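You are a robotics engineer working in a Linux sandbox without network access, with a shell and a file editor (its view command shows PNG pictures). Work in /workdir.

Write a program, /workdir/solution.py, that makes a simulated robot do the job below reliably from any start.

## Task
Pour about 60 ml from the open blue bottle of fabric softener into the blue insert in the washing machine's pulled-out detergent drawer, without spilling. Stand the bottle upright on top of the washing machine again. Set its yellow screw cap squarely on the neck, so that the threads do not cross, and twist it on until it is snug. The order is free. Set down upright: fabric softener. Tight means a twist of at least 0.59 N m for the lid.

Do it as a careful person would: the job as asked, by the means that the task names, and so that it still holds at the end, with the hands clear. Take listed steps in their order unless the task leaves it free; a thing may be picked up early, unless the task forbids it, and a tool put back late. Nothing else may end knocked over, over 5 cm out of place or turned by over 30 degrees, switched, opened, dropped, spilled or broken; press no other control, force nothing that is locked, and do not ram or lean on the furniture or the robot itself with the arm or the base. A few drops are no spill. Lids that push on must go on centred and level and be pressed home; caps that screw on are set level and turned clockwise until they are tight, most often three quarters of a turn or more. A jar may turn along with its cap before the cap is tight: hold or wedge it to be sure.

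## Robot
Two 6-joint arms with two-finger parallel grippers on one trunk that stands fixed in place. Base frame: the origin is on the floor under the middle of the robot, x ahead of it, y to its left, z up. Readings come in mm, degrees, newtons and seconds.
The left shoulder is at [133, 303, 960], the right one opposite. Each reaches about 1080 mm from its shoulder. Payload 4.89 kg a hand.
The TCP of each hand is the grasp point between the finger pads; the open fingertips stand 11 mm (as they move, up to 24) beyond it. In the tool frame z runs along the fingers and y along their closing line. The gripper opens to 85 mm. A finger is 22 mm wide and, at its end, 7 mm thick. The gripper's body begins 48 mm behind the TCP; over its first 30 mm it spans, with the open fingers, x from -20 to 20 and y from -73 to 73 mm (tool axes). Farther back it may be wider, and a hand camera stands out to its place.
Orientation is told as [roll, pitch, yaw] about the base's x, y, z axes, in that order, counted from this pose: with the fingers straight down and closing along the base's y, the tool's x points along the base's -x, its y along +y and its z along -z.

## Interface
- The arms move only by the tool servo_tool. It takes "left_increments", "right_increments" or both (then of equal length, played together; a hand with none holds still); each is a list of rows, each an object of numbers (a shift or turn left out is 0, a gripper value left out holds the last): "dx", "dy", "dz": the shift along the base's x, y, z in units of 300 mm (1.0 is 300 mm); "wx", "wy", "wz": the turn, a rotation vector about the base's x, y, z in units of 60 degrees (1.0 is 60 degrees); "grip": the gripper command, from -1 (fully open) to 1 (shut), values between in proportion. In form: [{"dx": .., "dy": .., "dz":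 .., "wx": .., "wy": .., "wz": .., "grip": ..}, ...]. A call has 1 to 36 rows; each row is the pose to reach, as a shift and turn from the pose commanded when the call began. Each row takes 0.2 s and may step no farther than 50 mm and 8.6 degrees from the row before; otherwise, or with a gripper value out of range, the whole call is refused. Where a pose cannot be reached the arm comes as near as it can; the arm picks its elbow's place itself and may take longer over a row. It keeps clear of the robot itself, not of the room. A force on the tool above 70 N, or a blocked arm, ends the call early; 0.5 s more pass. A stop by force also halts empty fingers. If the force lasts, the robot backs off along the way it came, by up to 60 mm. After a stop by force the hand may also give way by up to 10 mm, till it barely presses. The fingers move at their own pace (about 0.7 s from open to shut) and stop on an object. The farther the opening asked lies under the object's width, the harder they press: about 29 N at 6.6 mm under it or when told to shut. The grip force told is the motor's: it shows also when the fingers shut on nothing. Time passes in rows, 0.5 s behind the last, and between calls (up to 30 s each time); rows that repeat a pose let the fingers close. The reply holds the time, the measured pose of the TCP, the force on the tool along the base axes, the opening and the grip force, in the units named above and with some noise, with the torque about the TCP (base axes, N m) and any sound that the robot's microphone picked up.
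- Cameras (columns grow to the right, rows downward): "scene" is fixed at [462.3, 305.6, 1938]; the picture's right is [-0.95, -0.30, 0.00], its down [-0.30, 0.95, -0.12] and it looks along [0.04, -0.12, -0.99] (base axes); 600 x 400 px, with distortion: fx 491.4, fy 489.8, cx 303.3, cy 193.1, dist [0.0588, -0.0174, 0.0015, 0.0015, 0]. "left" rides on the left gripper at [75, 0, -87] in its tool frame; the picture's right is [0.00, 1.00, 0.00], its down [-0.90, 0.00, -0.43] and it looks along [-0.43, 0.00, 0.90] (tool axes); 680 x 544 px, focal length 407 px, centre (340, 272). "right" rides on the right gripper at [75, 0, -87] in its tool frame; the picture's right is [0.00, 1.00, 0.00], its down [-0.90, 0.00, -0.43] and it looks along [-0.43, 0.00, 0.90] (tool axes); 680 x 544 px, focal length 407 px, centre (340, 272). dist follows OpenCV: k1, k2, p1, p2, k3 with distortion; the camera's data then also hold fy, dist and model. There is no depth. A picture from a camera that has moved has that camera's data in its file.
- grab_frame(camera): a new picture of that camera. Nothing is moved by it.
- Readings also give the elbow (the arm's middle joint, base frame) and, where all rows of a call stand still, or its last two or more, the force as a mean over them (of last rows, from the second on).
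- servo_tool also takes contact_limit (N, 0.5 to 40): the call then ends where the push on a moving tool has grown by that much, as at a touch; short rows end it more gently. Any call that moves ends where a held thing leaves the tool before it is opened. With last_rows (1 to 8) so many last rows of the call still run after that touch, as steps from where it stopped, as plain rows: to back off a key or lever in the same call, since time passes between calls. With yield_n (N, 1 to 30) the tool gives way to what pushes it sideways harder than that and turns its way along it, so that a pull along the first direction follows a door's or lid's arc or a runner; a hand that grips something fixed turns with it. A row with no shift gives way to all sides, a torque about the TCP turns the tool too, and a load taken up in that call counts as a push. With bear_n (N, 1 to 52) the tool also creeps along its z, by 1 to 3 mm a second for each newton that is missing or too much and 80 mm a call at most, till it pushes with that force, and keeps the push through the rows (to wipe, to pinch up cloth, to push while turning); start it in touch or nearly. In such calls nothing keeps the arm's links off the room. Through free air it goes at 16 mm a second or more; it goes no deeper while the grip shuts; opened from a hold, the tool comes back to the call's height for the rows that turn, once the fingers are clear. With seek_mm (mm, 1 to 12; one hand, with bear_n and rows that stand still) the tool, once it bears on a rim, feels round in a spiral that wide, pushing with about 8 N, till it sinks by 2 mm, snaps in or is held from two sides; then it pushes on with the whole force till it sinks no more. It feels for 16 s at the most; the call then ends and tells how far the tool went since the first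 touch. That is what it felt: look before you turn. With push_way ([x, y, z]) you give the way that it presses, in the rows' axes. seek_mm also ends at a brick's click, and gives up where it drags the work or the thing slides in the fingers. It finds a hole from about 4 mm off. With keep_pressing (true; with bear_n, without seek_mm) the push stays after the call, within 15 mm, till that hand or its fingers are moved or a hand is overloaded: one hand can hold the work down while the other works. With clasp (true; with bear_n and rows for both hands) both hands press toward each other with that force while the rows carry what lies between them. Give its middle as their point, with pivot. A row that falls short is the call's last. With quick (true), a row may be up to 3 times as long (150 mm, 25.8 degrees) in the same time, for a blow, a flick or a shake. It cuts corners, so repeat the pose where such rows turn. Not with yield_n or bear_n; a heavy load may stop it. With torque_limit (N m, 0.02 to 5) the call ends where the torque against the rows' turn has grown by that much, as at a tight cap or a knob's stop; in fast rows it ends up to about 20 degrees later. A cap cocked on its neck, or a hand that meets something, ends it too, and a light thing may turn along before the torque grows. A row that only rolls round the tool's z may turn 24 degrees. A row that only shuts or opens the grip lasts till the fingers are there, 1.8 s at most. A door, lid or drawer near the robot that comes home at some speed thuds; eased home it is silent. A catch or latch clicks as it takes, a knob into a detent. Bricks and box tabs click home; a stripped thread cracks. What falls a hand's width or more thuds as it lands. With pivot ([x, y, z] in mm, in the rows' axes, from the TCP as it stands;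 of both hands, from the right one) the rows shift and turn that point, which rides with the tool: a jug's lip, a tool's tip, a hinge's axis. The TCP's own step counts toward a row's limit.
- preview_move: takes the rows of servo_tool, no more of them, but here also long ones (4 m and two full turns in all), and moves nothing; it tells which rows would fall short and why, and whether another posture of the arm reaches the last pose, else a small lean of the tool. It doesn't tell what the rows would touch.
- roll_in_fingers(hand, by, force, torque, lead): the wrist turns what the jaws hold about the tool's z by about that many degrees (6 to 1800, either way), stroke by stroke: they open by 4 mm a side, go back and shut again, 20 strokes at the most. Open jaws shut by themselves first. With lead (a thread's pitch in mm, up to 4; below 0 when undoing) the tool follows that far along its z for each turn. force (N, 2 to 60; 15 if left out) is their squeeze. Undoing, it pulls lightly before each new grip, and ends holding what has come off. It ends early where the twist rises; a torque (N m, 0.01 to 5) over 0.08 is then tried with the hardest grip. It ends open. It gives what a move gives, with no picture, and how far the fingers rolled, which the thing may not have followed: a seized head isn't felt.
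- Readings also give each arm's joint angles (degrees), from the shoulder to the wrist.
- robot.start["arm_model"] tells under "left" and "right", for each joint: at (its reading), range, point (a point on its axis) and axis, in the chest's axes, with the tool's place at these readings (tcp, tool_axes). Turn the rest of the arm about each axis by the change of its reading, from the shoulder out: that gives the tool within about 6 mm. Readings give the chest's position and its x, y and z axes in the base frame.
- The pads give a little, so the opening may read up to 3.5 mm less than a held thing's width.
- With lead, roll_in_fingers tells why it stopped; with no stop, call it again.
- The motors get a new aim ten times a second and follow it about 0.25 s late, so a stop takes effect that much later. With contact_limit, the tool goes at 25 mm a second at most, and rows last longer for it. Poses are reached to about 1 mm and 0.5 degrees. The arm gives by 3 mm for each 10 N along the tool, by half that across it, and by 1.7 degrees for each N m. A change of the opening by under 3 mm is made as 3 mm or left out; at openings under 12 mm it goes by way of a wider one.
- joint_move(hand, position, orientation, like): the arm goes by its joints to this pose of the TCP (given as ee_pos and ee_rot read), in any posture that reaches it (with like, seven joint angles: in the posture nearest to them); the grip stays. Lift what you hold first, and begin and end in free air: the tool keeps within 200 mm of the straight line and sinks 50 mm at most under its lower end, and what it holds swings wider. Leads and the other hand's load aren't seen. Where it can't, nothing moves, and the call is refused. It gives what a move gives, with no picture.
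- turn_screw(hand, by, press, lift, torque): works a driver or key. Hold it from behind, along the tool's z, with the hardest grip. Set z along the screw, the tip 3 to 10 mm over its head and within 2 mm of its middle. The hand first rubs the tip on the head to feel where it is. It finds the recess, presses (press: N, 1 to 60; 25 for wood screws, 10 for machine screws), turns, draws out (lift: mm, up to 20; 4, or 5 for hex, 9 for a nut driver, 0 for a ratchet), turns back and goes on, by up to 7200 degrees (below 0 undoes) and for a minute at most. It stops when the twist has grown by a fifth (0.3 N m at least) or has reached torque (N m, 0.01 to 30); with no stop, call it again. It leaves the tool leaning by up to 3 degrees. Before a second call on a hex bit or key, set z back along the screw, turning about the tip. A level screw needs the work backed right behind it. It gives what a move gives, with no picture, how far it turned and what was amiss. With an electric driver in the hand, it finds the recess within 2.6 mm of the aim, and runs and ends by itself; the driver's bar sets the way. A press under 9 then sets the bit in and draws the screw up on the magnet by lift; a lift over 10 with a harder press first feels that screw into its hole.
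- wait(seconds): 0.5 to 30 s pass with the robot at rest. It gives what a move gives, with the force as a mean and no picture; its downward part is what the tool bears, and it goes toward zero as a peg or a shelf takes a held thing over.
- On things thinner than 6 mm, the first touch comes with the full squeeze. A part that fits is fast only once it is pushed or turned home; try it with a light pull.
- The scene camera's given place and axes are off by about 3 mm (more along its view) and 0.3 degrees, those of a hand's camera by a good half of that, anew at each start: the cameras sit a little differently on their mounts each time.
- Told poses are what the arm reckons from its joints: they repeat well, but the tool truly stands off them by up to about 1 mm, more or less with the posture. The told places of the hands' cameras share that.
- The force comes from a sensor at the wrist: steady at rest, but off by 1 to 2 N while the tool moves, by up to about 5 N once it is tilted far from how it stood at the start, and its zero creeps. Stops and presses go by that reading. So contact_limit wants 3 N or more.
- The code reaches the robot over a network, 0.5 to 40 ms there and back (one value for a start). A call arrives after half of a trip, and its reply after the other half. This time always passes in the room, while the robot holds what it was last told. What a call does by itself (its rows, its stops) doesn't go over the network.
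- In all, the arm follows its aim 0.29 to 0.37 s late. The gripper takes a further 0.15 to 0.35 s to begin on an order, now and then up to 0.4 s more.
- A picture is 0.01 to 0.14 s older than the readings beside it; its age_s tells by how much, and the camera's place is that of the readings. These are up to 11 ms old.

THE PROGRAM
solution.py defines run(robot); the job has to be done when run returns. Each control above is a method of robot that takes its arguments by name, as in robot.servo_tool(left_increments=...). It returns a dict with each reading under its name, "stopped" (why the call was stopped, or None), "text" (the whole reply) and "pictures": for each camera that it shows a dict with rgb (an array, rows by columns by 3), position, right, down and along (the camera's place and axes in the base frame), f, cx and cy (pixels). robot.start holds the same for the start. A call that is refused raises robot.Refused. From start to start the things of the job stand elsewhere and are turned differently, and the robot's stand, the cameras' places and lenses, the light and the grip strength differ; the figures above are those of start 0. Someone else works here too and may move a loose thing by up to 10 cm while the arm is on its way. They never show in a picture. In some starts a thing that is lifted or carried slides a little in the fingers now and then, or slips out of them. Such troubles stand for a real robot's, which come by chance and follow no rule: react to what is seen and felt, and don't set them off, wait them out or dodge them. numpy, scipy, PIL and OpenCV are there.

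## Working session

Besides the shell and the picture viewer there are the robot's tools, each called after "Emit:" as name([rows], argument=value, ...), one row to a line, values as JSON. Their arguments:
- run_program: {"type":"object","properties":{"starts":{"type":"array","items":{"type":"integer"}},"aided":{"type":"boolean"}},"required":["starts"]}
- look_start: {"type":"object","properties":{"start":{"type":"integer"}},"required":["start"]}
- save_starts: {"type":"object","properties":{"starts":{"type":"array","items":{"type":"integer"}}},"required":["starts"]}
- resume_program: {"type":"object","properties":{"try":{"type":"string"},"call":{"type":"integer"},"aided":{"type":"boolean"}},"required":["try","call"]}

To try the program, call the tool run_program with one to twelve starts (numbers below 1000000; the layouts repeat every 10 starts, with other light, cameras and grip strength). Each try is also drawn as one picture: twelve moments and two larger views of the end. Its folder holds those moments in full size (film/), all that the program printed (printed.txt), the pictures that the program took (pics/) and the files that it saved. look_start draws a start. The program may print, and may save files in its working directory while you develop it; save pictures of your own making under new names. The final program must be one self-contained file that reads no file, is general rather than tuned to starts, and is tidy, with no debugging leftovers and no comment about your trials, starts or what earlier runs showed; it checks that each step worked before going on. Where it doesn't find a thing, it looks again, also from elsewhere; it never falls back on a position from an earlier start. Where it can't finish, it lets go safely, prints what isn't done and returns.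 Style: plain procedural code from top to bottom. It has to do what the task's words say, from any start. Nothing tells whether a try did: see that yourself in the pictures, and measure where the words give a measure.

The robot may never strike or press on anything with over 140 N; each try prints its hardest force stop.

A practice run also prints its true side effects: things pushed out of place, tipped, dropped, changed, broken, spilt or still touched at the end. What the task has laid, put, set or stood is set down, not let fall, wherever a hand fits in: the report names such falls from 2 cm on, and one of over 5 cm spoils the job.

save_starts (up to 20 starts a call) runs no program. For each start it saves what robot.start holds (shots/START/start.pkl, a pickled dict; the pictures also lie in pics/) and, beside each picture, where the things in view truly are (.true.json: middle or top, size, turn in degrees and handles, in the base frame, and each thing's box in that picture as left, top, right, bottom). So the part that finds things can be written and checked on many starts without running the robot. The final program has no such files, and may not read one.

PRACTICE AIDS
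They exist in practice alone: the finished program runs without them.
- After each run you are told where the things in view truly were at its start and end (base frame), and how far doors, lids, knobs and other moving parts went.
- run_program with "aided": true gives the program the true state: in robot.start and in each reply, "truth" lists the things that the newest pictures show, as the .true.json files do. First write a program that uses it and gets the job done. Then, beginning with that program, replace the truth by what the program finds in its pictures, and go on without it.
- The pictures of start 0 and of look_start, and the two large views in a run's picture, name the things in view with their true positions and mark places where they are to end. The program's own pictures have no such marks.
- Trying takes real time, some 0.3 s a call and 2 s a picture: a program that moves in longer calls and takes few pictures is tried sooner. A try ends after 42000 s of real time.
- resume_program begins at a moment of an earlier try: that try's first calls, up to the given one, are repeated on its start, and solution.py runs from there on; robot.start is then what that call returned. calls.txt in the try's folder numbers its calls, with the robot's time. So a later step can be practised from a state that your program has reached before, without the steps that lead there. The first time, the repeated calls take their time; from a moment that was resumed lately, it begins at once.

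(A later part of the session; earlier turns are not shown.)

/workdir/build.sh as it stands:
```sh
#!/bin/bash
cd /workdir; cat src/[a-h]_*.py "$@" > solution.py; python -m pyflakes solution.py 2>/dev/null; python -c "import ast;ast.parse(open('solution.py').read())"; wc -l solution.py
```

```bash
cd /workdir && cat src/b_see.py src/c_plan.py
```

```text
# ---------------------------------------------------------------- seeing

# For each thing: range of hue, least saturation, least brightness, height of its foot, and its outline.
LOOKS = {
    'bottle': ((216, 250), .40, .03, TOP, rings([(2, 50.5, 24), (40, 53, 26), (130, 55, 31), (150, 55.2, 32),
                                                 (170, 53.6, 29.7), (MOUTH, 21.3, 21.3)], 1.3)),
    'cap': ((33, 64), .50, .20, TOP, rings([(0, 23, 23), (32.5, 24, 24), (35, 22, 22)], count=40)),
    'soap': ((85, 160), .18, .10, TOP, rings([(2, 29, 29), (128, 28.5, 28.5)])),
    'insert': ((190, 216), .30, .08, INSERT_FOOT, rings([(12, 54, 54), (50, 55, 55)], 3.5, 32)),
}
COMPASS = rings([(0, 1, 1)], count=32)[:, :2].T


def project(picture, points):
    offset = np.asarray(points) - picture['position']
    depth = np.maximum(offset @ picture['along'], 1.)
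    x, y = (np.clip(offset @ picture[axis] / depth, -1.5, 1.5) for axis in ('right', 'down'))
    k1, k2, p1, p2, k3 = picture.get('dist', np.zeros(5))
    r2 = x * x + y * y
    gain = 1 + r2 * (k1 + r2 * (k2 + r2 * k3))
    x, y = x * gain + 2 * p1 * x * y + p2 * (r2 + 2 * x * x), y * gain + p1 * (r2 + 2 * y * y) + 2 * p2 * x * y
    return np.stack([picture['cx'] + picture['f'] * x, picture['cy'] + picture.get('fy', picture['f']) * y], -1)


def on_level(picture, pixel, z):
    """The point at height z that a pixel shows, lens distortion aside."""
    x, y = (np.asarray(pixel) - [picture['cx'], picture['cy']]) / picture['f']
    ray = x * np.array(picture['right']) + y * np.array(picture['down']) + picture['along']
    return picture['position'] + ray * (z - picture['position'][2]) / ray[2]


def pixels_per_mm(picture, point):
    return picture['f'] / max((point - np.array(picture['position'])) @ picture['along'], 30.)


def outline_mask(picture, points, grow=0):
    mask = np.zeros(picture['rgb'].shape[:2], np.uint8)
    cv2.fillConvexPoly(mask, cv2.convexHull(np.round(project(picture, points)).astype(np.int32)), 1)
    return cv2.dilate(mask, np.ones((2 * grow + 1, 2 * grow + 1), np.uint8)) > 0


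def hsv_of(picture):
    smooth = cv2.GaussianBlur(np.asarray(picture['rgb'], np.float32) / 255, (3, 3), 0)
    return cv2.split(cv2.cvtColor(smooth, cv2.COLOR_RGB2HSV))


def colour_mask(picture, name):
    (low, high), least_saturation, least_value = LOOKS[name][:3]
    hue, saturation, value = hsv_of(picture)
    mask = (hue > low) & (hue < high) & (saturation > least_saturation) & (value > least_value)
    return cv2.morphologyEx(mask.astype(np.uint8), cv2.MORPH_OPEN, np.ones((3, 3), np.uint8)) > 0


def fit_outline(picture, mask, shape, frame_for, guesses):
    """Fit a shape's convex outline to a mask. frame_for makes the shape's pose from the numbers sought.

    Returns the pose and the share of the outline that agrees with the mask.
    """
    hull = cv2.convexHull(np.argwhere(mask)[:, ::-1].astype(np.int32))[:, 0]
    reach = hull @ COMPASS
    tips = hull[reach.argmax(0)]
    whole = ((tips > 1) & (tips < np.array(mask.shape[::-1]) - 2)).all(1)

    def misfit(numbers):
        return whole * ((project(picture, place(frame_for(numbers), shape)) @ COMPASS).max(0) - reach.max(0) - .5)

    rough = [least_squares(misfit, guess, loss='soft_l1', f_scale=2., max_nfev=25).x for guess in guesses]
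    best = min((least_squares(misfit, start, loss='cauchy', max_nfev=25) for start in rough), key=lambda fit: fit.cost)
    frame = frame_for(best.x)
    tolerance = 1.2 + 1.5 * pixels_per_mm(picture, place(frame, shape).mean(0))
    return frame, np.mean(whole & (np.abs(best.fun) < tolerance))


def plausible(w, name, frame):
    """Whether a thing of this kind can be at this place."""
    if w.machine is None:
        return np.hypot(*frame[:2, 3]) < 1200
    x, y = (np.linalg.inv(w.machine) @ frame)[:2, 3]
    return (20 < x < 200 and -150 < y < 20) if name == 'insert' else (0 < x < 700 and 0 < y < 490)


def sightings(w, picture, name):
    """Poses at which a picture shows the thing, each with the share of its outline that fits, the best first."""
    foot, shape = LOOKS[name][3:]
    mask = colour_mask(picture, name)
    if name == 'cap' and 'bottle' in w.things:
        mask &= ~outline_mask(picture, place(w.things['bottle'], LOOKS['bottle'][4]), 2)
    middle = foot + .6 * shape[:, 2].max()
    scale = picture['f'] / max(picture['position'][2] - middle, 100.)
    bridge = 1 + 2 * int(scale * (40 if name == 'soap' else 4))
    count, labels, _, _ = cv2.connectedComponentsWithStats(cv2.dilate(mask.astype(np.uint8), np.ones((bridge, bridge))))
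    found = []
    for label in range(1, count):
        blob = mask & (labels == label)
        if blob.sum() < 40:
            continue
        x, y, _ = on_level(picture, np.argwhere(blob).mean(0)[::-1], middle)
        if blob.sum() < .15 * outline_mask(picture, place(standing(x, y, 0, foot), shape)).sum():
            continue
        yaws = {'bottle': (0, 60, 120), 'insert': (0, 30, 60)}.get(name, (0,))
        frame, share = fit_outline(picture, blob, shape, lambda n: standing(*n, foot), [(x, y, yaw) for yaw in yaws])
        if share > .4 and plausible(w, name, frame):
            found.append((share, frame))
    return sorted(found, key=lambda sighting: -sighting[0])


def machine_from(picture, insert):
    """The machine's frame and how well it fits, from the front and left edges of its top beside the insert."""
    span = np.arange(-700., 700., 2.)
    x, y = np.meshgrid(insert[0, 3] + span, insert[1, 3] + span)
    pixels = project(picture, np.stack([x, y, np.full_like(x, TOP)], -1)).astype(np.float32)
    _, saturation, value = hsv_of(picture)
    white = np.log(value * (1 - saturation) + .05)
    plan = cv2.remap(white, pixels[..., 0], pixels[..., 1], cv2.INTER_LINEAR, borderValue=np.nan)
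    front, left = np.arange(10., 560., 14.), np.arange(10., 460., 14.)
    edge = np.vstack([np.column_stack([front, 0 * front]), np.column_stack([0 * left, left])])
    inward = np.repeat([[0., 8.], [8., 0.]], [len(front), len(left)], 0)
    corners = -np.mgrid[70:146:4, -112:1:4].reshape(2, -1).T
    best = (-1., None)
    for yaw in np.arange(0., 360., 1.5):
        axes = turn(UP, yaw)[:2, :2]
        inner, outer = (np.round(((corners[:, None] + edge + k * inward) @ axes.T - span[0]) / 2).astype(int)
                        for k in (1, -1))
        step = plan[inner[..., 1], inner[..., 0]] - plan[outer[..., 1], outer[..., 0]]
        score = np.nan_to_num(np.tanh(step / .4)).mean(1)
        if score.max() > best[0]:
            best = (score.max(), standing(*(insert[:2, 3] + axes @ corners[score.argmax()]), yaw, 0))
    return best


def best_sighting(w, pictures, name, least=.4):
    found = [sighting for picture in pictures for sighting in sightings(w, picture, name) if sighting[0] > least]
    return max(found, key=lambda sighting: sighting[0])[1] if found else None


def mouth_in(picture, bottle):
    """The middle of the bottle's mouth, from the edge of the dark disc that it shows; None if there is no such disc."""
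    ring, radii = rings([(0, 1, 1)], count=60), np.arange(14., 29., .2)
    centre = place(bottle, [[0, 0, MOUTH]])[0]
    brightness = np.log(hsv_of(picture)[2] + .1)
    for _ in range(2):
        pixels = project(picture, centre + ring[:, None] * radii[:, None]).astype(np.float32)
        profile = cv2.remap(brightness, pixels[..., 0], pixels[..., 1], cv2.INTER_LINEAR)
        edge = (centre + ring * radii[3:-3][(profile[:, 6:] - profile[:, :-6]).argmax(1), None])[:, :2]
        fit = least_squares(lambda n: np.linalg.norm(edge - n[:2], axis=1) - n[2], [*centre[:2], 21.],
                            loss='cauchy', f_scale=.3)
        centre[:2] = fit.x[:2]
    return centre if np.mean(np.abs(fit.fun) < .8) > .6 and abs(fit.x[2] - 21.3) < 1.5 else None


def held_thing_in(picture, name, expected, frame_for):
    """The pose of a thing near its expected pose, with the three freedoms of frame_for; None if it is not there."""
    shape = LOOKS[name][4]
    grow = int(25 * pixels_per_mm(picture, place(expected, shape).mean(0)))
    mask = colour_mask(picture, name) & outline_mask(picture, place(expected, shape), grow)
    if mask.sum() < 200:
        return None
    frame, share = fit_outline(picture, mask, shape, lambda n: expected @ frame_for(n), [np.zeros(3)])
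    return frame if share > .45 else None


# ---------------------------------------------------------------- planning

TILTS = np.arange(0., 111., 5.)
APPROACH = 125.         # a hand starts this far from its grip
LEANS = (0, 20, 35)     # a hand from above may lean by so much to reach farther
CARRY = 25.             # the holder carries the bottle this high over the top


def room_at(w, hand, wrist, tools, things, load=(), avoid=None):
    """The joints for tool poses and the clearance at each, also from the spheres to avoid."""
    joints = joints_for(hand, tools, wrist)
    room = clearance(w, hand, joints, things, load)
    if avoid is not None:
        room = np.fmin(room, sphere_gap(arm_spheres(hand, joints, load), avoid))
    return joints, room


def way_between(w, hand, wrist, start, goal, things, load=(), avoid=None, step=45.):
    """A clear path from start to goal and its joints: straight, over the things or by a point aside. Else None."""
    def detours():
        yield []
        for height in (1050, 1190, 1270):
            yield [raised(end, height - end[2, 3]) for end in (start, goal) if end[2, 3] < height - 10]
        shifts = sorted(np.mgrid[-240:241:80, -240:241:80, 0:241:80].reshape(3, -1).T, key=np.linalg.norm)
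        points = np.array([pose(shift) for shift in shifts]) @ between(start, goal, [.5])
        yield from points[room_at(w, hand, wrist, points, things, load, avoid)[1] > 5][:30, None]

    for detour in detours():
        path = route(start, *detour, goal, step=step)
        joints, room = room_at(w, hand, wrist, [start, *path], things, load, avoid)
        if np.abs(np.diff(joints, axis=0)).max() < 40 and room.min() >= min(0, room[0], room[-1]) - 3:
            return path, joints
    return None


def grips_from_above(w, hand, spot, things, avoid=None, leans=(0,), least=0):
    """Clear poses for gripping at a spot from above, the most comfortable first."""
    for lean in leans:
        grips = np.array([from_above(spot, yaw, lean) for yaw in range(0, 360, 15)])
        joints, room = room_at(w, hand, 1, grips, things, (), avoid)
        room = np.minimum(room, room_at(w, hand, 1, backed(grips, APPROACH), things, (), avoid)[1])
        order = np.argsort(np.abs(joints[:, 5]) / 10 - np.minimum(room, 10))
        yield from grips[order][room[order] >= least]


def pouring_pose(pour, tilt):
    """The bottle's pose at a tilt, with its lip over the aim."""
    axes = turn(UP, pour.yaw) @ turn([1, 0, 0], -pour.side * tilt)
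    lip = np.r_[pour.aim[:2] - 8 * pour.side * turn(UP, pour.yaw)[:2, 1], np.interp(tilt, TILTS, pour.heights)]
    return pose(lip - axes @ [0, 21 * pour.side, RIM], axes)


def pouring_aim(w):
    """The middle of that part of the insert which is not under the machine's front."""
    x, y = (np.linalg.inv(w.machine) @ w.things['insert'])[:2, 3]
    return place(w.machine, [[x, min(y, (y - 58) / 2), 0]])[0]


def pour_options(w, holder):
    """Ways for a hand to pour, each with the lowest lip heights that keep everything clear, the best first."""
    load, things, options = load_of(BOTTLE_HULL, SIDE_GRIP, 16), without(w, 'bottle'), []
    for yaw in yaw_of(w.machine) + np.arange(0, 360, 15):
        for side, wrist in ((1, -1), (-1, -1), (1, 1), (-1, 1)):
            pour = SimpleNamespace(holder=holder, wrist=wrist, yaw=yaw, side=side, aim=pouring_aim(w), heights=0 * TILTS)
            bottles = np.array([pouring_pose(pour, tilt) for tilt in TILTS])
            pour.heights += 825 - place(bottles, BOTTLE_HULL)[..., 2].min(1)
            for _ in range(12):
                tools = bottles @ SIDE_GRIP
                tools[:, 2, 3] += pour.heights
                joints = joints_for(holder, tools, wrist)
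                if not np.abs(joints[0, 5]) < 90:
                    break
                room = clearance(w, holder, joints, things, load)
                if room.min() >= 0:
                    pour.heights[TILTS >= 85] = pour.heights[TILTS >= 85].max()
                    pour.heights = np.maximum.accumulate(pour.heights[::-1])[::-1]
                    pour.cost = pour.heights[-1] + np.abs(joints[:, 2] - 100).max() - min(np.abs(joints[:, 4]).min(), 45)
                    options.append(pour)
                    break
                pour.heights += 8 * (room < 0)
    return sorted(options, key=lambda option: option.cost)


def station_room(w, pour, bottles):
    """For bottles standing so, the room for the holder to grip them from the side and the capper from above."""
    capper, things = other(pour.holder), without(w, 'bottle')
    shoulder = SHOULDER * mirror(capper)
    necks = np.array([from_above(foot + RIM * UP, np.degrees(np.arctan2(*(foot - shoulder)[1::-1])))
                      for foot in bottles[:, :3, 3]])
    room = np.full(len(bottles), 30.)
    for back in (0, APPROACH):
        holding = joints_for(pour.holder, backed(bottles @ SIDE_GRIP, back), pour.wrist)
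        capping = joints_for(capper, backed(necks, back), 1)
        room = np.min([room, clearance(w, pour.holder, holding, things), clearance(w, capper, capping, things),
                       sphere_gap(arm_spheres(pour.holder, holding), arm_spheres(capper, capping))], 0)
    for frame in things.values():
        room = np.minimum(room, np.linalg.norm(bottles[:, :2, 3] - frame[:2, 3], axis=1) - 125)
    return np.nan_to_num(room, nan=-1000.)


def leads_to_pour(w, pour, bottle):
    """Whether the holder can carry the bottle between this place and the insert."""
    return way_between(w, pour.holder, pour.wrist, raised(bottle, CARRY) @ SIDE_GRIP, pouring_pose(pour, 0) @ SIDE_GRIP,
                       without(w, 'bottle'), load_of(BOTTLE_HULL, SIDE_GRIP, 10)) is not None


def stations(w, pour, near, reaches=((0,), LEANS)):
    """Places well within the top where the holder can stand the bottle and the capper close it, the best first."""
    bottles = np.array([w.machine @ standing(x, y, yaw) for x in range(90, 491, 40) for y in range(120, 341, 36)
                        for yaw in range(0, 360, 15)])
    room = station_room(w, pour, bottles)
    twist = np.degrees(np.arccos(np.clip(bottles[:, :3, 0] @ turn(UP, pour.yaw)[:, 0], -1, 1)))
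    order = np.argsort(np.linalg.norm(bottles[:, :2, 3] - near[:2], axis=1) / 25 + twist / 6 - room)
    for leans in reaches:
        for bottle in bottles[order][room[order] >= 0][:100]:
            holder = arm_spheres(pour.holder, joints_for(pour.holder, bottle @ SIDE_GRIP, pour.wrist))
            grips = grips_from_above(w, other(pour.holder), w.things['cap'][:3, 3] + CAP_GRIP * UP,
                                     dict(without(w, 'cap'), bottle=bottle), holder, leans, least=3)
            if next(grips, None) is not None and leads_to_pour(w, pour, bottle):
                yield bottle


def pour_sweep(pour):
    joints = joints_for(pour.holder, [pouring_pose(pour, tilt) @ SIDE_GRIP for tilt in TILTS[::2]], pour.wrist)
    return swept(pour.holder, joints, load_of(BOTTLE_HULL, SIDE_GRIP, 25))


def watch_poses(w, pour):
    """Poses from which the capper's camera sees the insert and the bottle's neck, clear of the pouring arm."""
    capper, mouth = other(pour.holder), pour.yaw + 90 * pour.side
    choices = [(off, far, z) for off in range(-135, 136, 15) for far in (90, 130, 170, 210) for z in (990, 1050, 1110)]
    tools = np.array([from_above(pour.aim + turn(UP, mouth + off) @ [far, 0, z], mouth + off + 180)
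                      for off, far, z in choices])
    _, room = room_at(w, capper, 1, tools, without(w, 'bottle'), (), pour_sweep(pour))
    behind_front = place(np.linalg.inv(w.machine) @ tools, [[75, 0, -87]])[:, 0, 1]
    cost = np.abs(choices) @ [.2, 1, 1] + 3 * np.maximum(behind_front + 20, 0)
    order = np.argsort(cost)
    return tools[order][room[order] >= 5]


def choose_pour(w):
    """The holder and its way of pouring: the best that has a station on the top to go with it."""
    options = [option for hand in HANDS for option in pour_options(w, hand)[:8]]
    for pour in options:
        watch = watch_poses(w, pour)
        pour.cost += distance(watch[0], pose(pour.aim + 800 * UP)) / 4 if len(watch) else 200
    for leans in ((0,), LEANS):
        for pour in sorted(options, key=lambda option: option.cost):
            if next(stations(w, pour, pour.aim, [leans]), None) is not None:
                return pour
    raise Trouble('found no way to reach both the bottle and the insert')
```

```bash
cd /workdir && cat src/d_move.py src/e_steps.py
```

```text
# ---------------------------------------------------------------- moving

OPEN, SHUT = -1., 1.


def increments(start, path):
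    names = ('dx', 'dy', 'dz', 'wx', 'wy', 'wz')
    steps = (difference(start, frame) for frame in path)
    return [dict(zip(names, np.r_[shift / 300, rotation / 60].tolist())) for shift, rotation in steps]


def servo(w, hand, rows, **options):
    """Play rows with one hand. Returns why the call was stopped, if it was."""
    w.reply = w.robot.servo_tool(**{hand + '_increments': rows}, **options)
    return w.reply['stopped']


def follow(w, hand, path, **options):
    for first in range(0, len(path), 36):
        part = path[first:first + 36]
        stopped = servo(w, hand, increments(tool_of(w, hand), part), **options)
        shift, rotation = difference(tool_of(w, hand), part[-1])
        if stopped or np.linalg.norm(shift) > 8 or np.linalg.norm(rotation) > 4:
            raise Trouble(stopped or f'the {hand} hand fell short of its goal')


def go_straight(w, hand, goal, step=25., **options):
    follow(w, hand, route(tool_of(w, hand), goal, step=step), **options)


def set_grip(w, hand, grip):
    """Open or shut the fingers and return their gap."""
    servo(w, hand, [{'grip': grip}])
    return w.reply[hand + '_finger_gap']


def is_holding(w, hand):
    return w.reply[hand + '_finger_gap'] > 20 and w.reply[hand + '_grasp_force'] > 8


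def upward_force(w, hand, seconds=1.):
    w.reply = w.robot.wait(seconds=seconds)
    return w.reply[hand + '_mean force'][2]


def look(w, *cameras):
    return [w.robot.grab_frame(camera=camera)['pictures'][camera] for camera in cameras]


def make_way(w, hand, passing):
    """Move an idle hand to the nearest place that is clear of the spheres that the other arm is to pass through."""
    if sphere_gap(body_of(w, hand), passing)[0] > -10:
        return
    if is_holding(w, hand):
        raise Trouble('the arms are in each other\'s way')
    start, wrist = tool_of(w, hand), wrist_of(w, hand)
    shifts = sorted(np.mgrid[-400:401:80, -480:481:80, 0:241:120].reshape(3, -1).T, key=np.linalg.norm)
    goals = np.array([pose(shift) @ start for shift in shifts])
    for goal in goals[clearance(w, hand, joints_for(hand, goals, wrist), without(w)) > 10]:
        if sphere_gap(arm_spheres(hand, joints_for(hand, goal, wrist)), passing)[0] > 20:
            way = way_between(w, hand, wrist, start, goal, without(w), avoid=body_of(w, other(hand)))
            if way:
                return follow(w, hand, way[0])
    raise Trouble(f'the {hand} hand has no room to make way')


def flip_wrist(w, hand, toward, wrist):
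    """Bring the wrist into its other posture by a joint move, high above everything, on the way to a pose."""
    for height, back in ((1250, 0), (1250, 120), (1200, 120), (1250, -120), (1200, 240)):
        goal = backed(toward, back)
        goal[2, 3] = height
        end = joints_for(hand, goal, wrist)
        joints = np.linspace(joints_of(w, hand)[0], end[0], 24)
        if clearance(w, hand, end, without(w))[0] < 0 or room_round(w, hand, joints, without(w)).min() < 0:
            continue
        make_way(w, other(hand), swept(hand, joints))
        angles = Rotation.from_matrix(goal[:3, :3] @ np.diag([-1., 1., -1.])).as_euler('xyz', degrees=True)
        try:
            w.reply = w.robot.joint_move(hand=hand, position=goal[:3, 3].tolist(), orientation=angles.tolist(),
                                         like=np.insert(end[0], 2, 0).tolist())
        except w.robot.Refused:
            continue
        if wrist_of(w, hand) == wrist:
            return
    raise Trouble(f'the {hand} wrist cannot be turned over')


def travel(w, hand, goal, things, wrist=1, load=(), step=45.):
    """Move a hand through free air to a goal, with the other hand making way if it has to."""
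    if wrist_of(w, hand) != wrist:
        flip_wrist(w, hand, goal, wrist)
    start = tool_of(w, hand)
    way = (way_between(w, hand, wrist, start, goal, things, load, body_of(w, other(hand)), step)
           or way_between(w, hand, wrist, start, goal, things, load, None, step))
    if way is None:
        raise Trouble(f'the {hand} hand has no clear way to its goal')
    make_way(w, other(hand), swept(hand, way[1], load))
    follow(w, hand, way[0])


def touch_down(w, hand, height):
    """Lower a held thing until it is borne; the TCP should then be at about this height."""
    for _ in range(4):
        start = tool_of(w, hand)
        depth = min(start[2, 3] - height + 8, 54)
        stopped = servo(w, hand, increments(start, [raised(start, -d) for d in np.arange(1.5, depth, 1.5)]),
                        contact_limit=4)
        if not is_holding(w, hand):
            raise Trouble('the held thing slipped out')
        if stopped and (tool_of(w, hand)[2, 3] < height + 3 or distance(start, tool_of(w, hand)) < 2.5):
            return
        height = min(height, tool_of(w, hand)[2, 3] - 2)
    raise Trouble('felt no support under the held thing')


def withdraw(w, hand):
    """Open a hand and draw it back from what it held."""
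    set_grip(w, hand, OPEN)
    tool = tool_of(w, hand)
    go_straight(w, hand, backed(tool, APPROACH))


# ---------------------------------------------------------------- finding the things

def find_machine(w):
    """Find the insert and from it the machine, looking again with the hands elsewhere while that fails."""
    pictures = w.robot.start['pictures']
    for x, y, yaw in ((330, 200, 0), (300, 330, 30), (430, 170, -25), (None, None, None)):
        inserts = [sighting for picture in pictures.values() for sighting in sightings(w, picture, 'insert')]
        for _, insert in sorted(inserts, key=lambda sighting: -sighting[0]):
            score, machine = machine_from(pictures['scene'], insert)
            if score > .62:
                w.machine, w.things['insert'] = machine, insert
                return list(pictures.values())
        if x is None:
            raise Trouble('cannot find the drawer with the insert')
        for hand in sorted(HANDS, key=lambda hand: tool_of(w, hand)[1, 3] * mirror(hand)[1], reverse=True):
            side = -mirror(hand)[1]
            go_straight(w, hand, from_above([x, side * y, 1280], side * yaw), step=40., contact_limit=15)
        pictures = dict(zip(('scene', *HANDS), look(w, 'scene', *HANDS)))


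def hover(w, hands, spot, things):
    """Bring the first of the hands that can get there to APPROACH short of a grip at the spot from above."""
    for hand, both_stay in [(hand, both_stay) for hand in hands for both_stay in (True, False)]:
        avoid = body_of(w, other(hand)) if both_stay or is_holding(w, other(hand)) else None
        for grip in grips_from_above(w, hand, spot, things, avoid, LEANS):
            goal = backed(grip, APPROACH)
            if wrist_of(w, hand) != 1 or way_between(w, hand, 1, tool_of(w, hand), goal, without(w)):
                travel(w, hand, goal, without(w))
                return hand, grip
    return None, None


def find(w, name, hands):
    """Look for a thing on the top, with a hand's camera from one place after another while it does not show."""
    pictures = look(w, 'scene', *hands)
    for x, y in ((150, 150), (400, 150), (400, 330), (150, 330), (280, 0), (None, None)):
        seen = best_sighting(w, pictures, name, .55)
        if seen is not None:
            w.things[name] = seen
            return True
        if x is None:
            return False
        hand, _ = hover(w, hands, place(w.machine, [[x, y, TOP + RIM + 20]])[0], without(w))
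        pictures = look(w, 'scene', hand) if hand else []


def survey(w):
    """Find the machine and what stands on it. The soap is only an obstacle, so a rough place will do for it."""
    pictures = find_machine(w) if w.machine is None else look(w, 'scene', *HANDS)
    for name in ('bottle', 'cap', 'soap'):
        for least in (.55, .4):
            seen = best_sighting(w, pictures, name, least)
            if seen is not None:
                w.things[name] = seen
            if seen is not None or least > .5 and find(w, name, HANDS):
                break
        else:
            if name != 'soap':
                raise Trouble(f'cannot find the {name} standing on the machine')


def has_stayed(w, hand, name, limit):
    """Look at a thing from close by, note where it is, and tell whether that is still where it was."""
    seen = best_sighting(w, look(w, hand), name, .55)
    if seen is None:
        return False
    stayed, w.things[name] = distance(seen, w.things[name]) < limit, seen
    return stayed


def close_in(w, hands, name, height):
    """Bring a hand over a thing and see exactly where it stands. Returns the hand and its pose for a grip."""
    for _ in range(5):
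        before = w.things[name]
        hand, grip = hover(w, hands, before[:3, 3] + height * UP, without(w, name))
        if hand is None:
            raise Trouble(f'cannot reach the {name}')
        if has_stayed(w, hand, name, 25):
            return hand, pose(w.things[name][:3, 3] + height * UP, grip[:3, :3])
        if w.things[name] is before and not find(w, name, [hand]):
            break
    raise Trouble(f'cannot find the {name} standing on the machine')


# ---------------------------------------------------------------- handling from above

def grip_from_above(w, hand, name, grip, width):
    """Go down to a thing and grip it. Returns False, with the hand drawn back, if it is not there any more."""
    go_straight(w, hand, backed(grip, 55))
    before = w.things[name]
    if has_stayed(w, hand, name, 8):
        go_straight(w, hand, pose(w.things[name][:3, 3] - before[:3, 3]) @ grip, contact_limit=12)
        if abs(set_grip(w, hand, SHUT) - width) < 3.5:
            w.grip = np.linalg.inv(w.things[name]) @ tool_of(w, hand)
            return True
        set_grip(w, hand, OPEN)
    go_straight(w, hand, backed(grip, APPROACH))
    return False


def move_over_top(w, hand, name, grip, targets, hull, width):
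    """Move a thing, gripped from above and barely lifted, to the first of the targets that the hand can serve."""
    inside = np.linalg.inv(w.things[name]) @ grip
    load, things = load_of(hull, inside, 3), without(w, name)
    for target in targets:
        path = route(raised(grip, 8), raised(target @ inside, 8), step=25.)
        joints = joints_for(hand, [*path, *route(path[-1], backed(path[-1], APPROACH))], 1)
        if np.abs(np.diff(joints, axis=0)).max() < 40 and clearance(w, hand, joints, things, load).min() >= 0:
            break
    else:
        raise Trouble(f'found no better place for the {name}')
    make_way(w, other(hand), swept(hand, joints, load))
    if grip_from_above(w, hand, name, grip, width):
        start, end = tool_of(w, hand), target @ w.grip
        follow(w, hand, route(start, raised(start, 8), raised(end, 8), step=25.))
        touch_down(w, hand, end[2, 3])
        w.things[name] = target
        withdraw(w, hand)


# ---------------------------------------------------------------- the bottle

def either_way(bottle):
    """The two poses that the oval bottle shows alike."""
    return np.array([bottle, bottle @ standing(0, 0, 180, 0)])


def take_bottle(w):
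    """Grip the standing bottle from the side, after moving it by its neck if the holder cannot get at it as it is."""
    pour = w.pour
    holder, capper = pour.holder, other(pour.holder)
    for _ in range(7):
        hand, grip = close_in(w, (capper, holder), 'bottle', NECK_GRIP)
        bottles = either_way(w.things['bottle'])
        bottles = [b for b, room in zip(bottles, station_room(w, pour, bottles)) if room > -12 and leads_to_pour(w, pour, b)]
        if not bottles:
            here = w.things['bottle']
            targets = (target for station in stations(w, pour, here[:3, 3])
                       for target in sorted(either_way(station), key=lambda b: -b[:3, 0] @ here[:3, 0]))
            move_over_top(w, hand, 'bottle', grip, targets, BOTTLE_HULL, 42.5)
            continue
        travel(w, holder, backed(bottles[0] @ SIDE_GRIP, APPROACH), without(w), pour.wrist)
        if distance(tool_of(w, capper), backed(grip, APPROACH)) > 40:
            close_in(w, [capper], 'bottle', NECK_GRIP)
        for back in (75, 0):
            has_stayed(w, capper, 'bottle', 8) or find(w, 'bottle', [capper])
            bottle = max(either_way(w.things['bottle']), key=lambda b: b[:3, 0] @ bottles[0][:3, 0])
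            if distance(bottle, bottles[0]) > 10 or np.linalg.norm(difference(bottle, bottles[0])[1]) > 10:
                break
            go_straight(w, holder, backed(bottle @ SIDE_GRIP, back), step=15.)
        else:
            if grip_bottle(w):
                return
        withdraw(w, holder)
    raise Trouble('cannot get a grip on the bottle')


def grip_bottle(w):
    """Shut the holder's fingers on the standing bottle and tell whether they have it across its flat sides."""
    holder = w.pour.holder
    gap = set_grip(w, holder, SHUT)
    tool = tool_of(w, holder)
    w.things['bottle'] = standing(*place(tool, [[0, 0, -SIDE_GRIP[0, 3]]])[0, :2], yaw_of(tool[:, 2:]))
    w.hold = np.linalg.inv(w.things['bottle']) @ tool
    return 55 < gap < 69


def weigh(w):
    """The weight of the bottle in the holder's grip: the step in force when it is let go just above the top."""
    holder = w.pour.holder
    grip = w.things['bottle'] @ SIDE_GRIP
    go_straight(w, holder, raised(tool_of(w, holder), 3))
    hanging = upward_force(w, holder, 1.5)
    set_grip(w, holder, OPEN)
    weight = upward_force(w, holder, 1.5) - hanging
    go_straight(w, holder, grip)
    if not grip_bottle(w) or weight < 1:
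        raise Trouble('lost the grip on the bottle while weighing it')
    return weight


def carry_bottle(w, goal):
    holder = w.pour.holder
    tool = tool_of(w, holder)
    lowest = (tool @ np.linalg.inv(w.hold))[2, 3]
    if lowest < TOP + CARRY - 5:
        go_straight(w, holder, raised(tool, TOP + CARRY - lowest), step=10.)
    travel(w, holder, goal @ w.hold, without(w, 'bottle'), w.pour.wrist, load_of(BOTTLE_HULL, w.hold, 10), step=22.)


def stand_bottle(w):
    """Set the held bottle down on a station, let it settle upright and grip it again."""
    holder = w.pour.holder
    station = next(stations(w, w.pour, w.things['bottle'][:3, 3]), None)
    if station is None:
        raise Trouble('found no free place for the bottle')
    carry_bottle(w, raised(station, CARRY))
    touch_down(w, holder, (station @ w.hold)[2, 3])
    w.things['bottle'] = station
    set_grip(w, holder, OPEN)
    go_straight(w, holder, station @ SIDE_GRIP, step=10.)
    if not grip_bottle(w):
        raise Trouble('lost the grip on the bottle after setting it down')
```

```bash
cd /workdir && cat src/f_pour.py src/g_cap.py src/h_run.py dev/trace.py
```

```text
# ---------------------------------------------------------------- pouring

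def tilt_of(w):
    bottle = tool_of(w, w.pour.holder) @ np.linalg.inv(w.hold)
    return np.degrees(np.arccos(np.clip(bottle[2, 2], -1, 1)))


def tilt_to(w, tilt, pace=4.):
    """Tilt the bottle by at most pace degrees a row, with its lip kept over the aim."""
    now = tilt_of(w)
    tilts = now + (tilt - now) * eased(abs(tilt - now) / pace)
    follow(w, w.pour.holder, [pouring_pose(w.pour, t) @ w.hold for t in tilts])


def go_watch(w):
    """Take the capper to where its camera sees the insert, or at least out of the way of the pour."""
    capper = other(w.pour.holder)
    for watch in watch_poses(w, w.pour):
        if way_between(w, capper, 1, tool_of(w, capper), watch, without(w), avoid=body_of(w, w.pour.holder)):
            return travel(w, capper, watch, without(w))
    make_way(w, capper, pour_sweep(w.pour))


def aim_at_insert(w):
    """Aim for where the insert shows now."""
    for camera in (other(w.pour.holder), 'scene'):
        seen = best_sighting(w, look(w, camera), 'insert')
        if seen is not None:
            w.things['insert'] = seen
            if np.linalg.norm(pouring_aim(w) - w.pour.aim) > 20:
                raise Trouble('the insert is not where it was')
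            w.pour.aim = pouring_aim(w)
            return
    raise Trouble('cannot see the insert')


def check_hold(w):
    """See how the bottle sits in the fingers now, in case it has slid."""
    def slid(numbers):
        return pose(SIDE_GRIP[:3, 3] + [numbers[0], 0, numbers[1]], turn([0, 1, 0], numbers[2])) @ pose(-SIDE_GRIP[:3, 3])

    tool = tool_of(w, w.pour.holder)
    for camera in (other(w.pour.holder), 'scene'):
        bottle = held_thing_in(*look(w, camera), 'bottle', tool @ np.linalg.inv(w.hold), slid)
        if bottle is not None:
            w.hold = np.linalg.inv(bottle) @ tool
            return
    raise Trouble('cannot see the bottle in the hand')


def pour_into_insert(w, amount, weight):
    carry_bottle(w, pouring_pose(w.pour, 0))
    w.things['bottle'] = pouring_pose(w.pour, 0)
    go_watch(w)
    tilt_to(w, 60)
    aim_at_insert(w)
    check_hold(w)
    tilt_to(w, 60)
    tilt_to(w, 0)


# ---------------------------------------------------------------- the cap

def find_rim(w):
    """The middle of the neck's rim, as the capper's camera sees it."""
    capper = other(w.pour.holder)
    for height in (NECK_GRIP - 35, NECK_GRIP, NECK_GRIP + 30):
        hand, _ = hover(w, [capper], w.things['bottle'][:3, 3] + height * UP, without(w, 'bottle'))
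        if hand:
            picture, = look(w, capper)
            bottle = best_sighting(w, [picture], 'bottle')
            mouth = mouth_in(picture, w.things['bottle'] if bottle is None else bottle)
            if mouth is not None:
                return mouth + (RIM - MOUTH) * UP
    raise Trouble('cannot see the bottle\'s mouth')


def take_cap(w):
    """Grip the cap from straight above, after fetching it nearer if the capper can only reach it leaning."""
    capper = other(w.pour.holder)
    for _ in range(5):
        _, grip = close_in(w, [capper], 'cap', CAP_GRIP)
        if grip[2, 2] > -.99:
            cap, things = w.things['cap'], without(w, 'cap')
            spots = sorted((w.machine @ standing(x, y) for x in range(70, 511, 40) for y in range(90, 411, 40)),
                           key=lambda spot: distance(spot, cap))
            free = (spot for spot in spots if list(grips_from_above(
                w, capper, spot[:3, 3] + CAP_GRIP * UP, things, body_of(w, w.pour.holder), least=10)))
            targets = (pose(spot[:3, 3], turn(UP, yaw) @ cap[:3, :3]) for spot in free for yaw in (0, 40, -40))
            move_over_top(w, capper, 'cap', grip, targets, CAP_HULL, 49.5)
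        elif grip_from_above(w, capper, 'cap', grip, 49.5):
            return go_straight(w, capper, backed(grip, APPROACH))
    raise Trouble('cannot get a grip on the cap')


def cap_in_hand(w):
    """See where the cap sits in the capper's fingers and return its pose."""
    capper = other(w.pour.holder)
    tool = tool_of(w, capper)
    cap = held_thing_in(*look(w, capper), 'cap', tool @ np.linalg.inv(w.grip), pose)
    if cap is None or not is_holding(w, capper):
        raise Trouble('the cap is not in the hand')
    w.grip = np.linalg.inv(cap) @ tool
    return cap


def seat_cap(w, rim):
    """Carry the held cap over the neck and lower it, level and centred, until it sits on the thread."""
    capper, things = other(w.pour.holder), without(w, 'cap')
    load = load_of(CAP_HULL, w.grip, 10)
    for grip in grips_from_above(w, capper, rim, without(w, 'bottle', 'cap'), body_of(w, w.pour.holder)):
        above = raised(grip, CAP_GRIP + 30)
        if way_between(w, capper, 1, tool_of(w, capper), above, things, load, body_of(w, w.pour.holder)):
            break
    else:
        raise Trouble('found no way to bring the cap over the neck')
    travel(w, capper, above, things, load=load, step=30.)
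    for _ in range(3):
        over = pose(rim + 6 * UP - cap_in_hand(w)[:3, 3]) @ pose(tool_of(w, capper)[:3, 3], grip[:3, :3])
        go_straight(w, capper, over, step=10.)
        go_straight(w, capper, over)
        w.capped = True
        for options in ({}, {'seek_mm': 5}):
            servo(w, capper, [{}] * 3, bear_n=8, **options)
            if not is_holding(w, capper):
                raise Trouble('the cap slipped out over the neck')
            if over[2, 3] - tool_of(w, capper)[2, 3] > CAP_SEAT - 6:
                return
        go_straight(w, capper, raised(over, 15))
        w.capped = False
    raise Trouble('the cap does not go over the neck')


def tighten_cap(w):
    """Screw the seated cap down and make sure by a trial twist that it is tight."""
    capper, rolled = other(w.pour.holder), 0.
    for _ in range(3):
        w.reply = w.robot.roll_in_fingers(hand=capper, by=540, force=25, torque=TWIST, lead=3)
        print({k: v for k, v in w.reply.items() if not k.startswith(('left', 'right', 'text', 'truth', 'chest'))})
        if w.reply['stopped']:
            break
    if abs(set_grip(w, capper, SHUT) - 49) > 4:
        raise Trouble('the cap is not between the fingers')
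    slack = w.reply[capper + '_torque'][2]
    for _ in range(20):
        servo(w, capper, [{'wz': -.5 / 60}] * 3)
        if w.reply[capper + '_torque'][2] - slack > TWIST - .1:
            return
    raise Trouble('the cap does not come tight')


def close_bottle(w):
    rim = find_rim(w)
    take_cap(w)
    seat_cap(w, rim)
    tighten_cap(w)


# ---------------------------------------------------------------- the job

def run(robot):
    w = SimpleNamespace(robot=robot, reply=robot.start, machine=None, things={}, capped=False)
    survey(w)
    w.pour = choose_pour(w)
    take_bottle(w)
    weight = weigh(w)
    pour_into_insert(w, DOSE, weight)
    stand_bottle(w)
    weigh(w)
    weigh(w)
    close_bottle(w)
    for hand in (other(w.pour.holder), w.pour.holder):
        withdraw(w, hand)


# ======== development tracing (not part of the final program)
import functools, time as _time
np.set_printoptions(precision=1, suppress=True, linewidth=220)
_W = {}
def _fmt(v):
    if isinstance(v, np.ndarray) and v.shape == (4, 4): return '<%s yaw %.0f>' % (v[:3, 3], yaw_of(v))
    if isinstance(v, tuple): return '(' + ', '.join(map(_fmt, v)) + ')'
    if isinstance(v, SimpleNamespace): return '%s yaw %.0f side %d wrist %d aim %s lip %.0f' % (v.holder, v.yaw, v.side, v.wrist, v.aim[:2], v.heights[-1])
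    if isinstance(v, list): return '[%d]' % len(v)
    if isinstance(v, (float, np.floating)): return '%.3f' % v
    return str(v)
def _truth():
    return ' '.join('%s%s/%s/%s' % (t['name'][:3], t['centre'], t.get('yaw'), t.get('tilt')) for t in _W.get('truth', []) if t['name'] in ('lid', 'fabric softener'))
def _trace(name, extra=None):
    f = globals()[name]
    @functools.wraps(f)
    def g(*a, **k):
        if a and isinstance(a[0], SimpleNamespace) and hasattr(a[0], 'reply'): _W['w'] = a[0]
        w = _W['w']
        try:
            r = f(*a, **k)
        except Exception as e:
            print('%6.1f %s FAILED %r' % (w.reply['time_s'], name, e)); raise
        print('%6.1f %s %s -> %s %s' % (w.reply['time_s'], name, [x for x in a if isinstance(x, str)] or '', _fmt(r), extra(w, a) if extra else ''))
        return r
    globals()[name] = g
_look = look
def look(w, *cameras):
    out = []
    for c in cameras:
        r = w.robot.grab_frame(camera=c); _W['truth'] = r.get('truth', []); out.append(r['pictures'][c])
    return out
_servo = servo
def servo(w, hand, rows, **o):
    r = _servo(w, hand, rows, **o)
    if r or 'bear_n' in o or 'sound' in w.reply['text'] or 'heard' in w.reply['text']:
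        print('%6.1f   servo %s %s p %s F %s gap %s | %s' % (w.reply['time_s'], hand, o, w.reply[hand + '_ee_pos'], w.reply.get(hand + '_mean force', w.reply[hand + '_contact_force']), w.reply[hand + '_finger_gap'], ' / '.join(l[:110] for l in w.reply['text'].split('\n') if not l.startswith(('left_', 'right_', 'time', 'chest')) and 'joints allow' not in l)))
    return r
_fit = fit_outline
def fit_outline(*a):
    r = _fit(*a); _W['share'] = r[1]; return r
_trace('survey', lambda w, a: {k: _fmt(v) for k, v in w.things.items()})
_trace('has_stayed', lambda w, a: _fmt(w.things[a[2]]) + ' share %.2f ' % _W.get('share', 0) + _truth())
_trace('check_hold', lambda w, a: 'share %.2f lip error %s' % (_W['share'], place(SIDE_GRIP @ np.linalg.inv(w.hold), [[0, 0, RIM]])[0] - [0, 0, RIM]) + _truth())
_trace('aim_at_insert', lambda w, a: _fmt(w.things['insert']) + ' share %.2f' % _W['share'])
_trace('cap_in_hand', lambda w, a: 'share %.2f ' % _W['share'] + _truth())
_trace('find_rim', lambda w, a: _truth())
_trace('set_grip', lambda w, a: w.reply[a[1] + '_grasp_force'] if a[2] > 0 else '')
_trace('tighten_cap', lambda w, a: (w.reply['left_torque'], w.reply['right_torque'], w.reply[other(w.pour.holder) + '_ee_pos']))
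for _n in ('choose_pour', 'find', 'flip_wrist', 'move_over_top', 'take_bottle', 'weigh', 'stand_bottle', 'take_cap', 'seat_cap'): _trace(_n)
```

```bash
cd /workdir && ./build.sh dev/trace.py
```

```text
1130 solution.py
```

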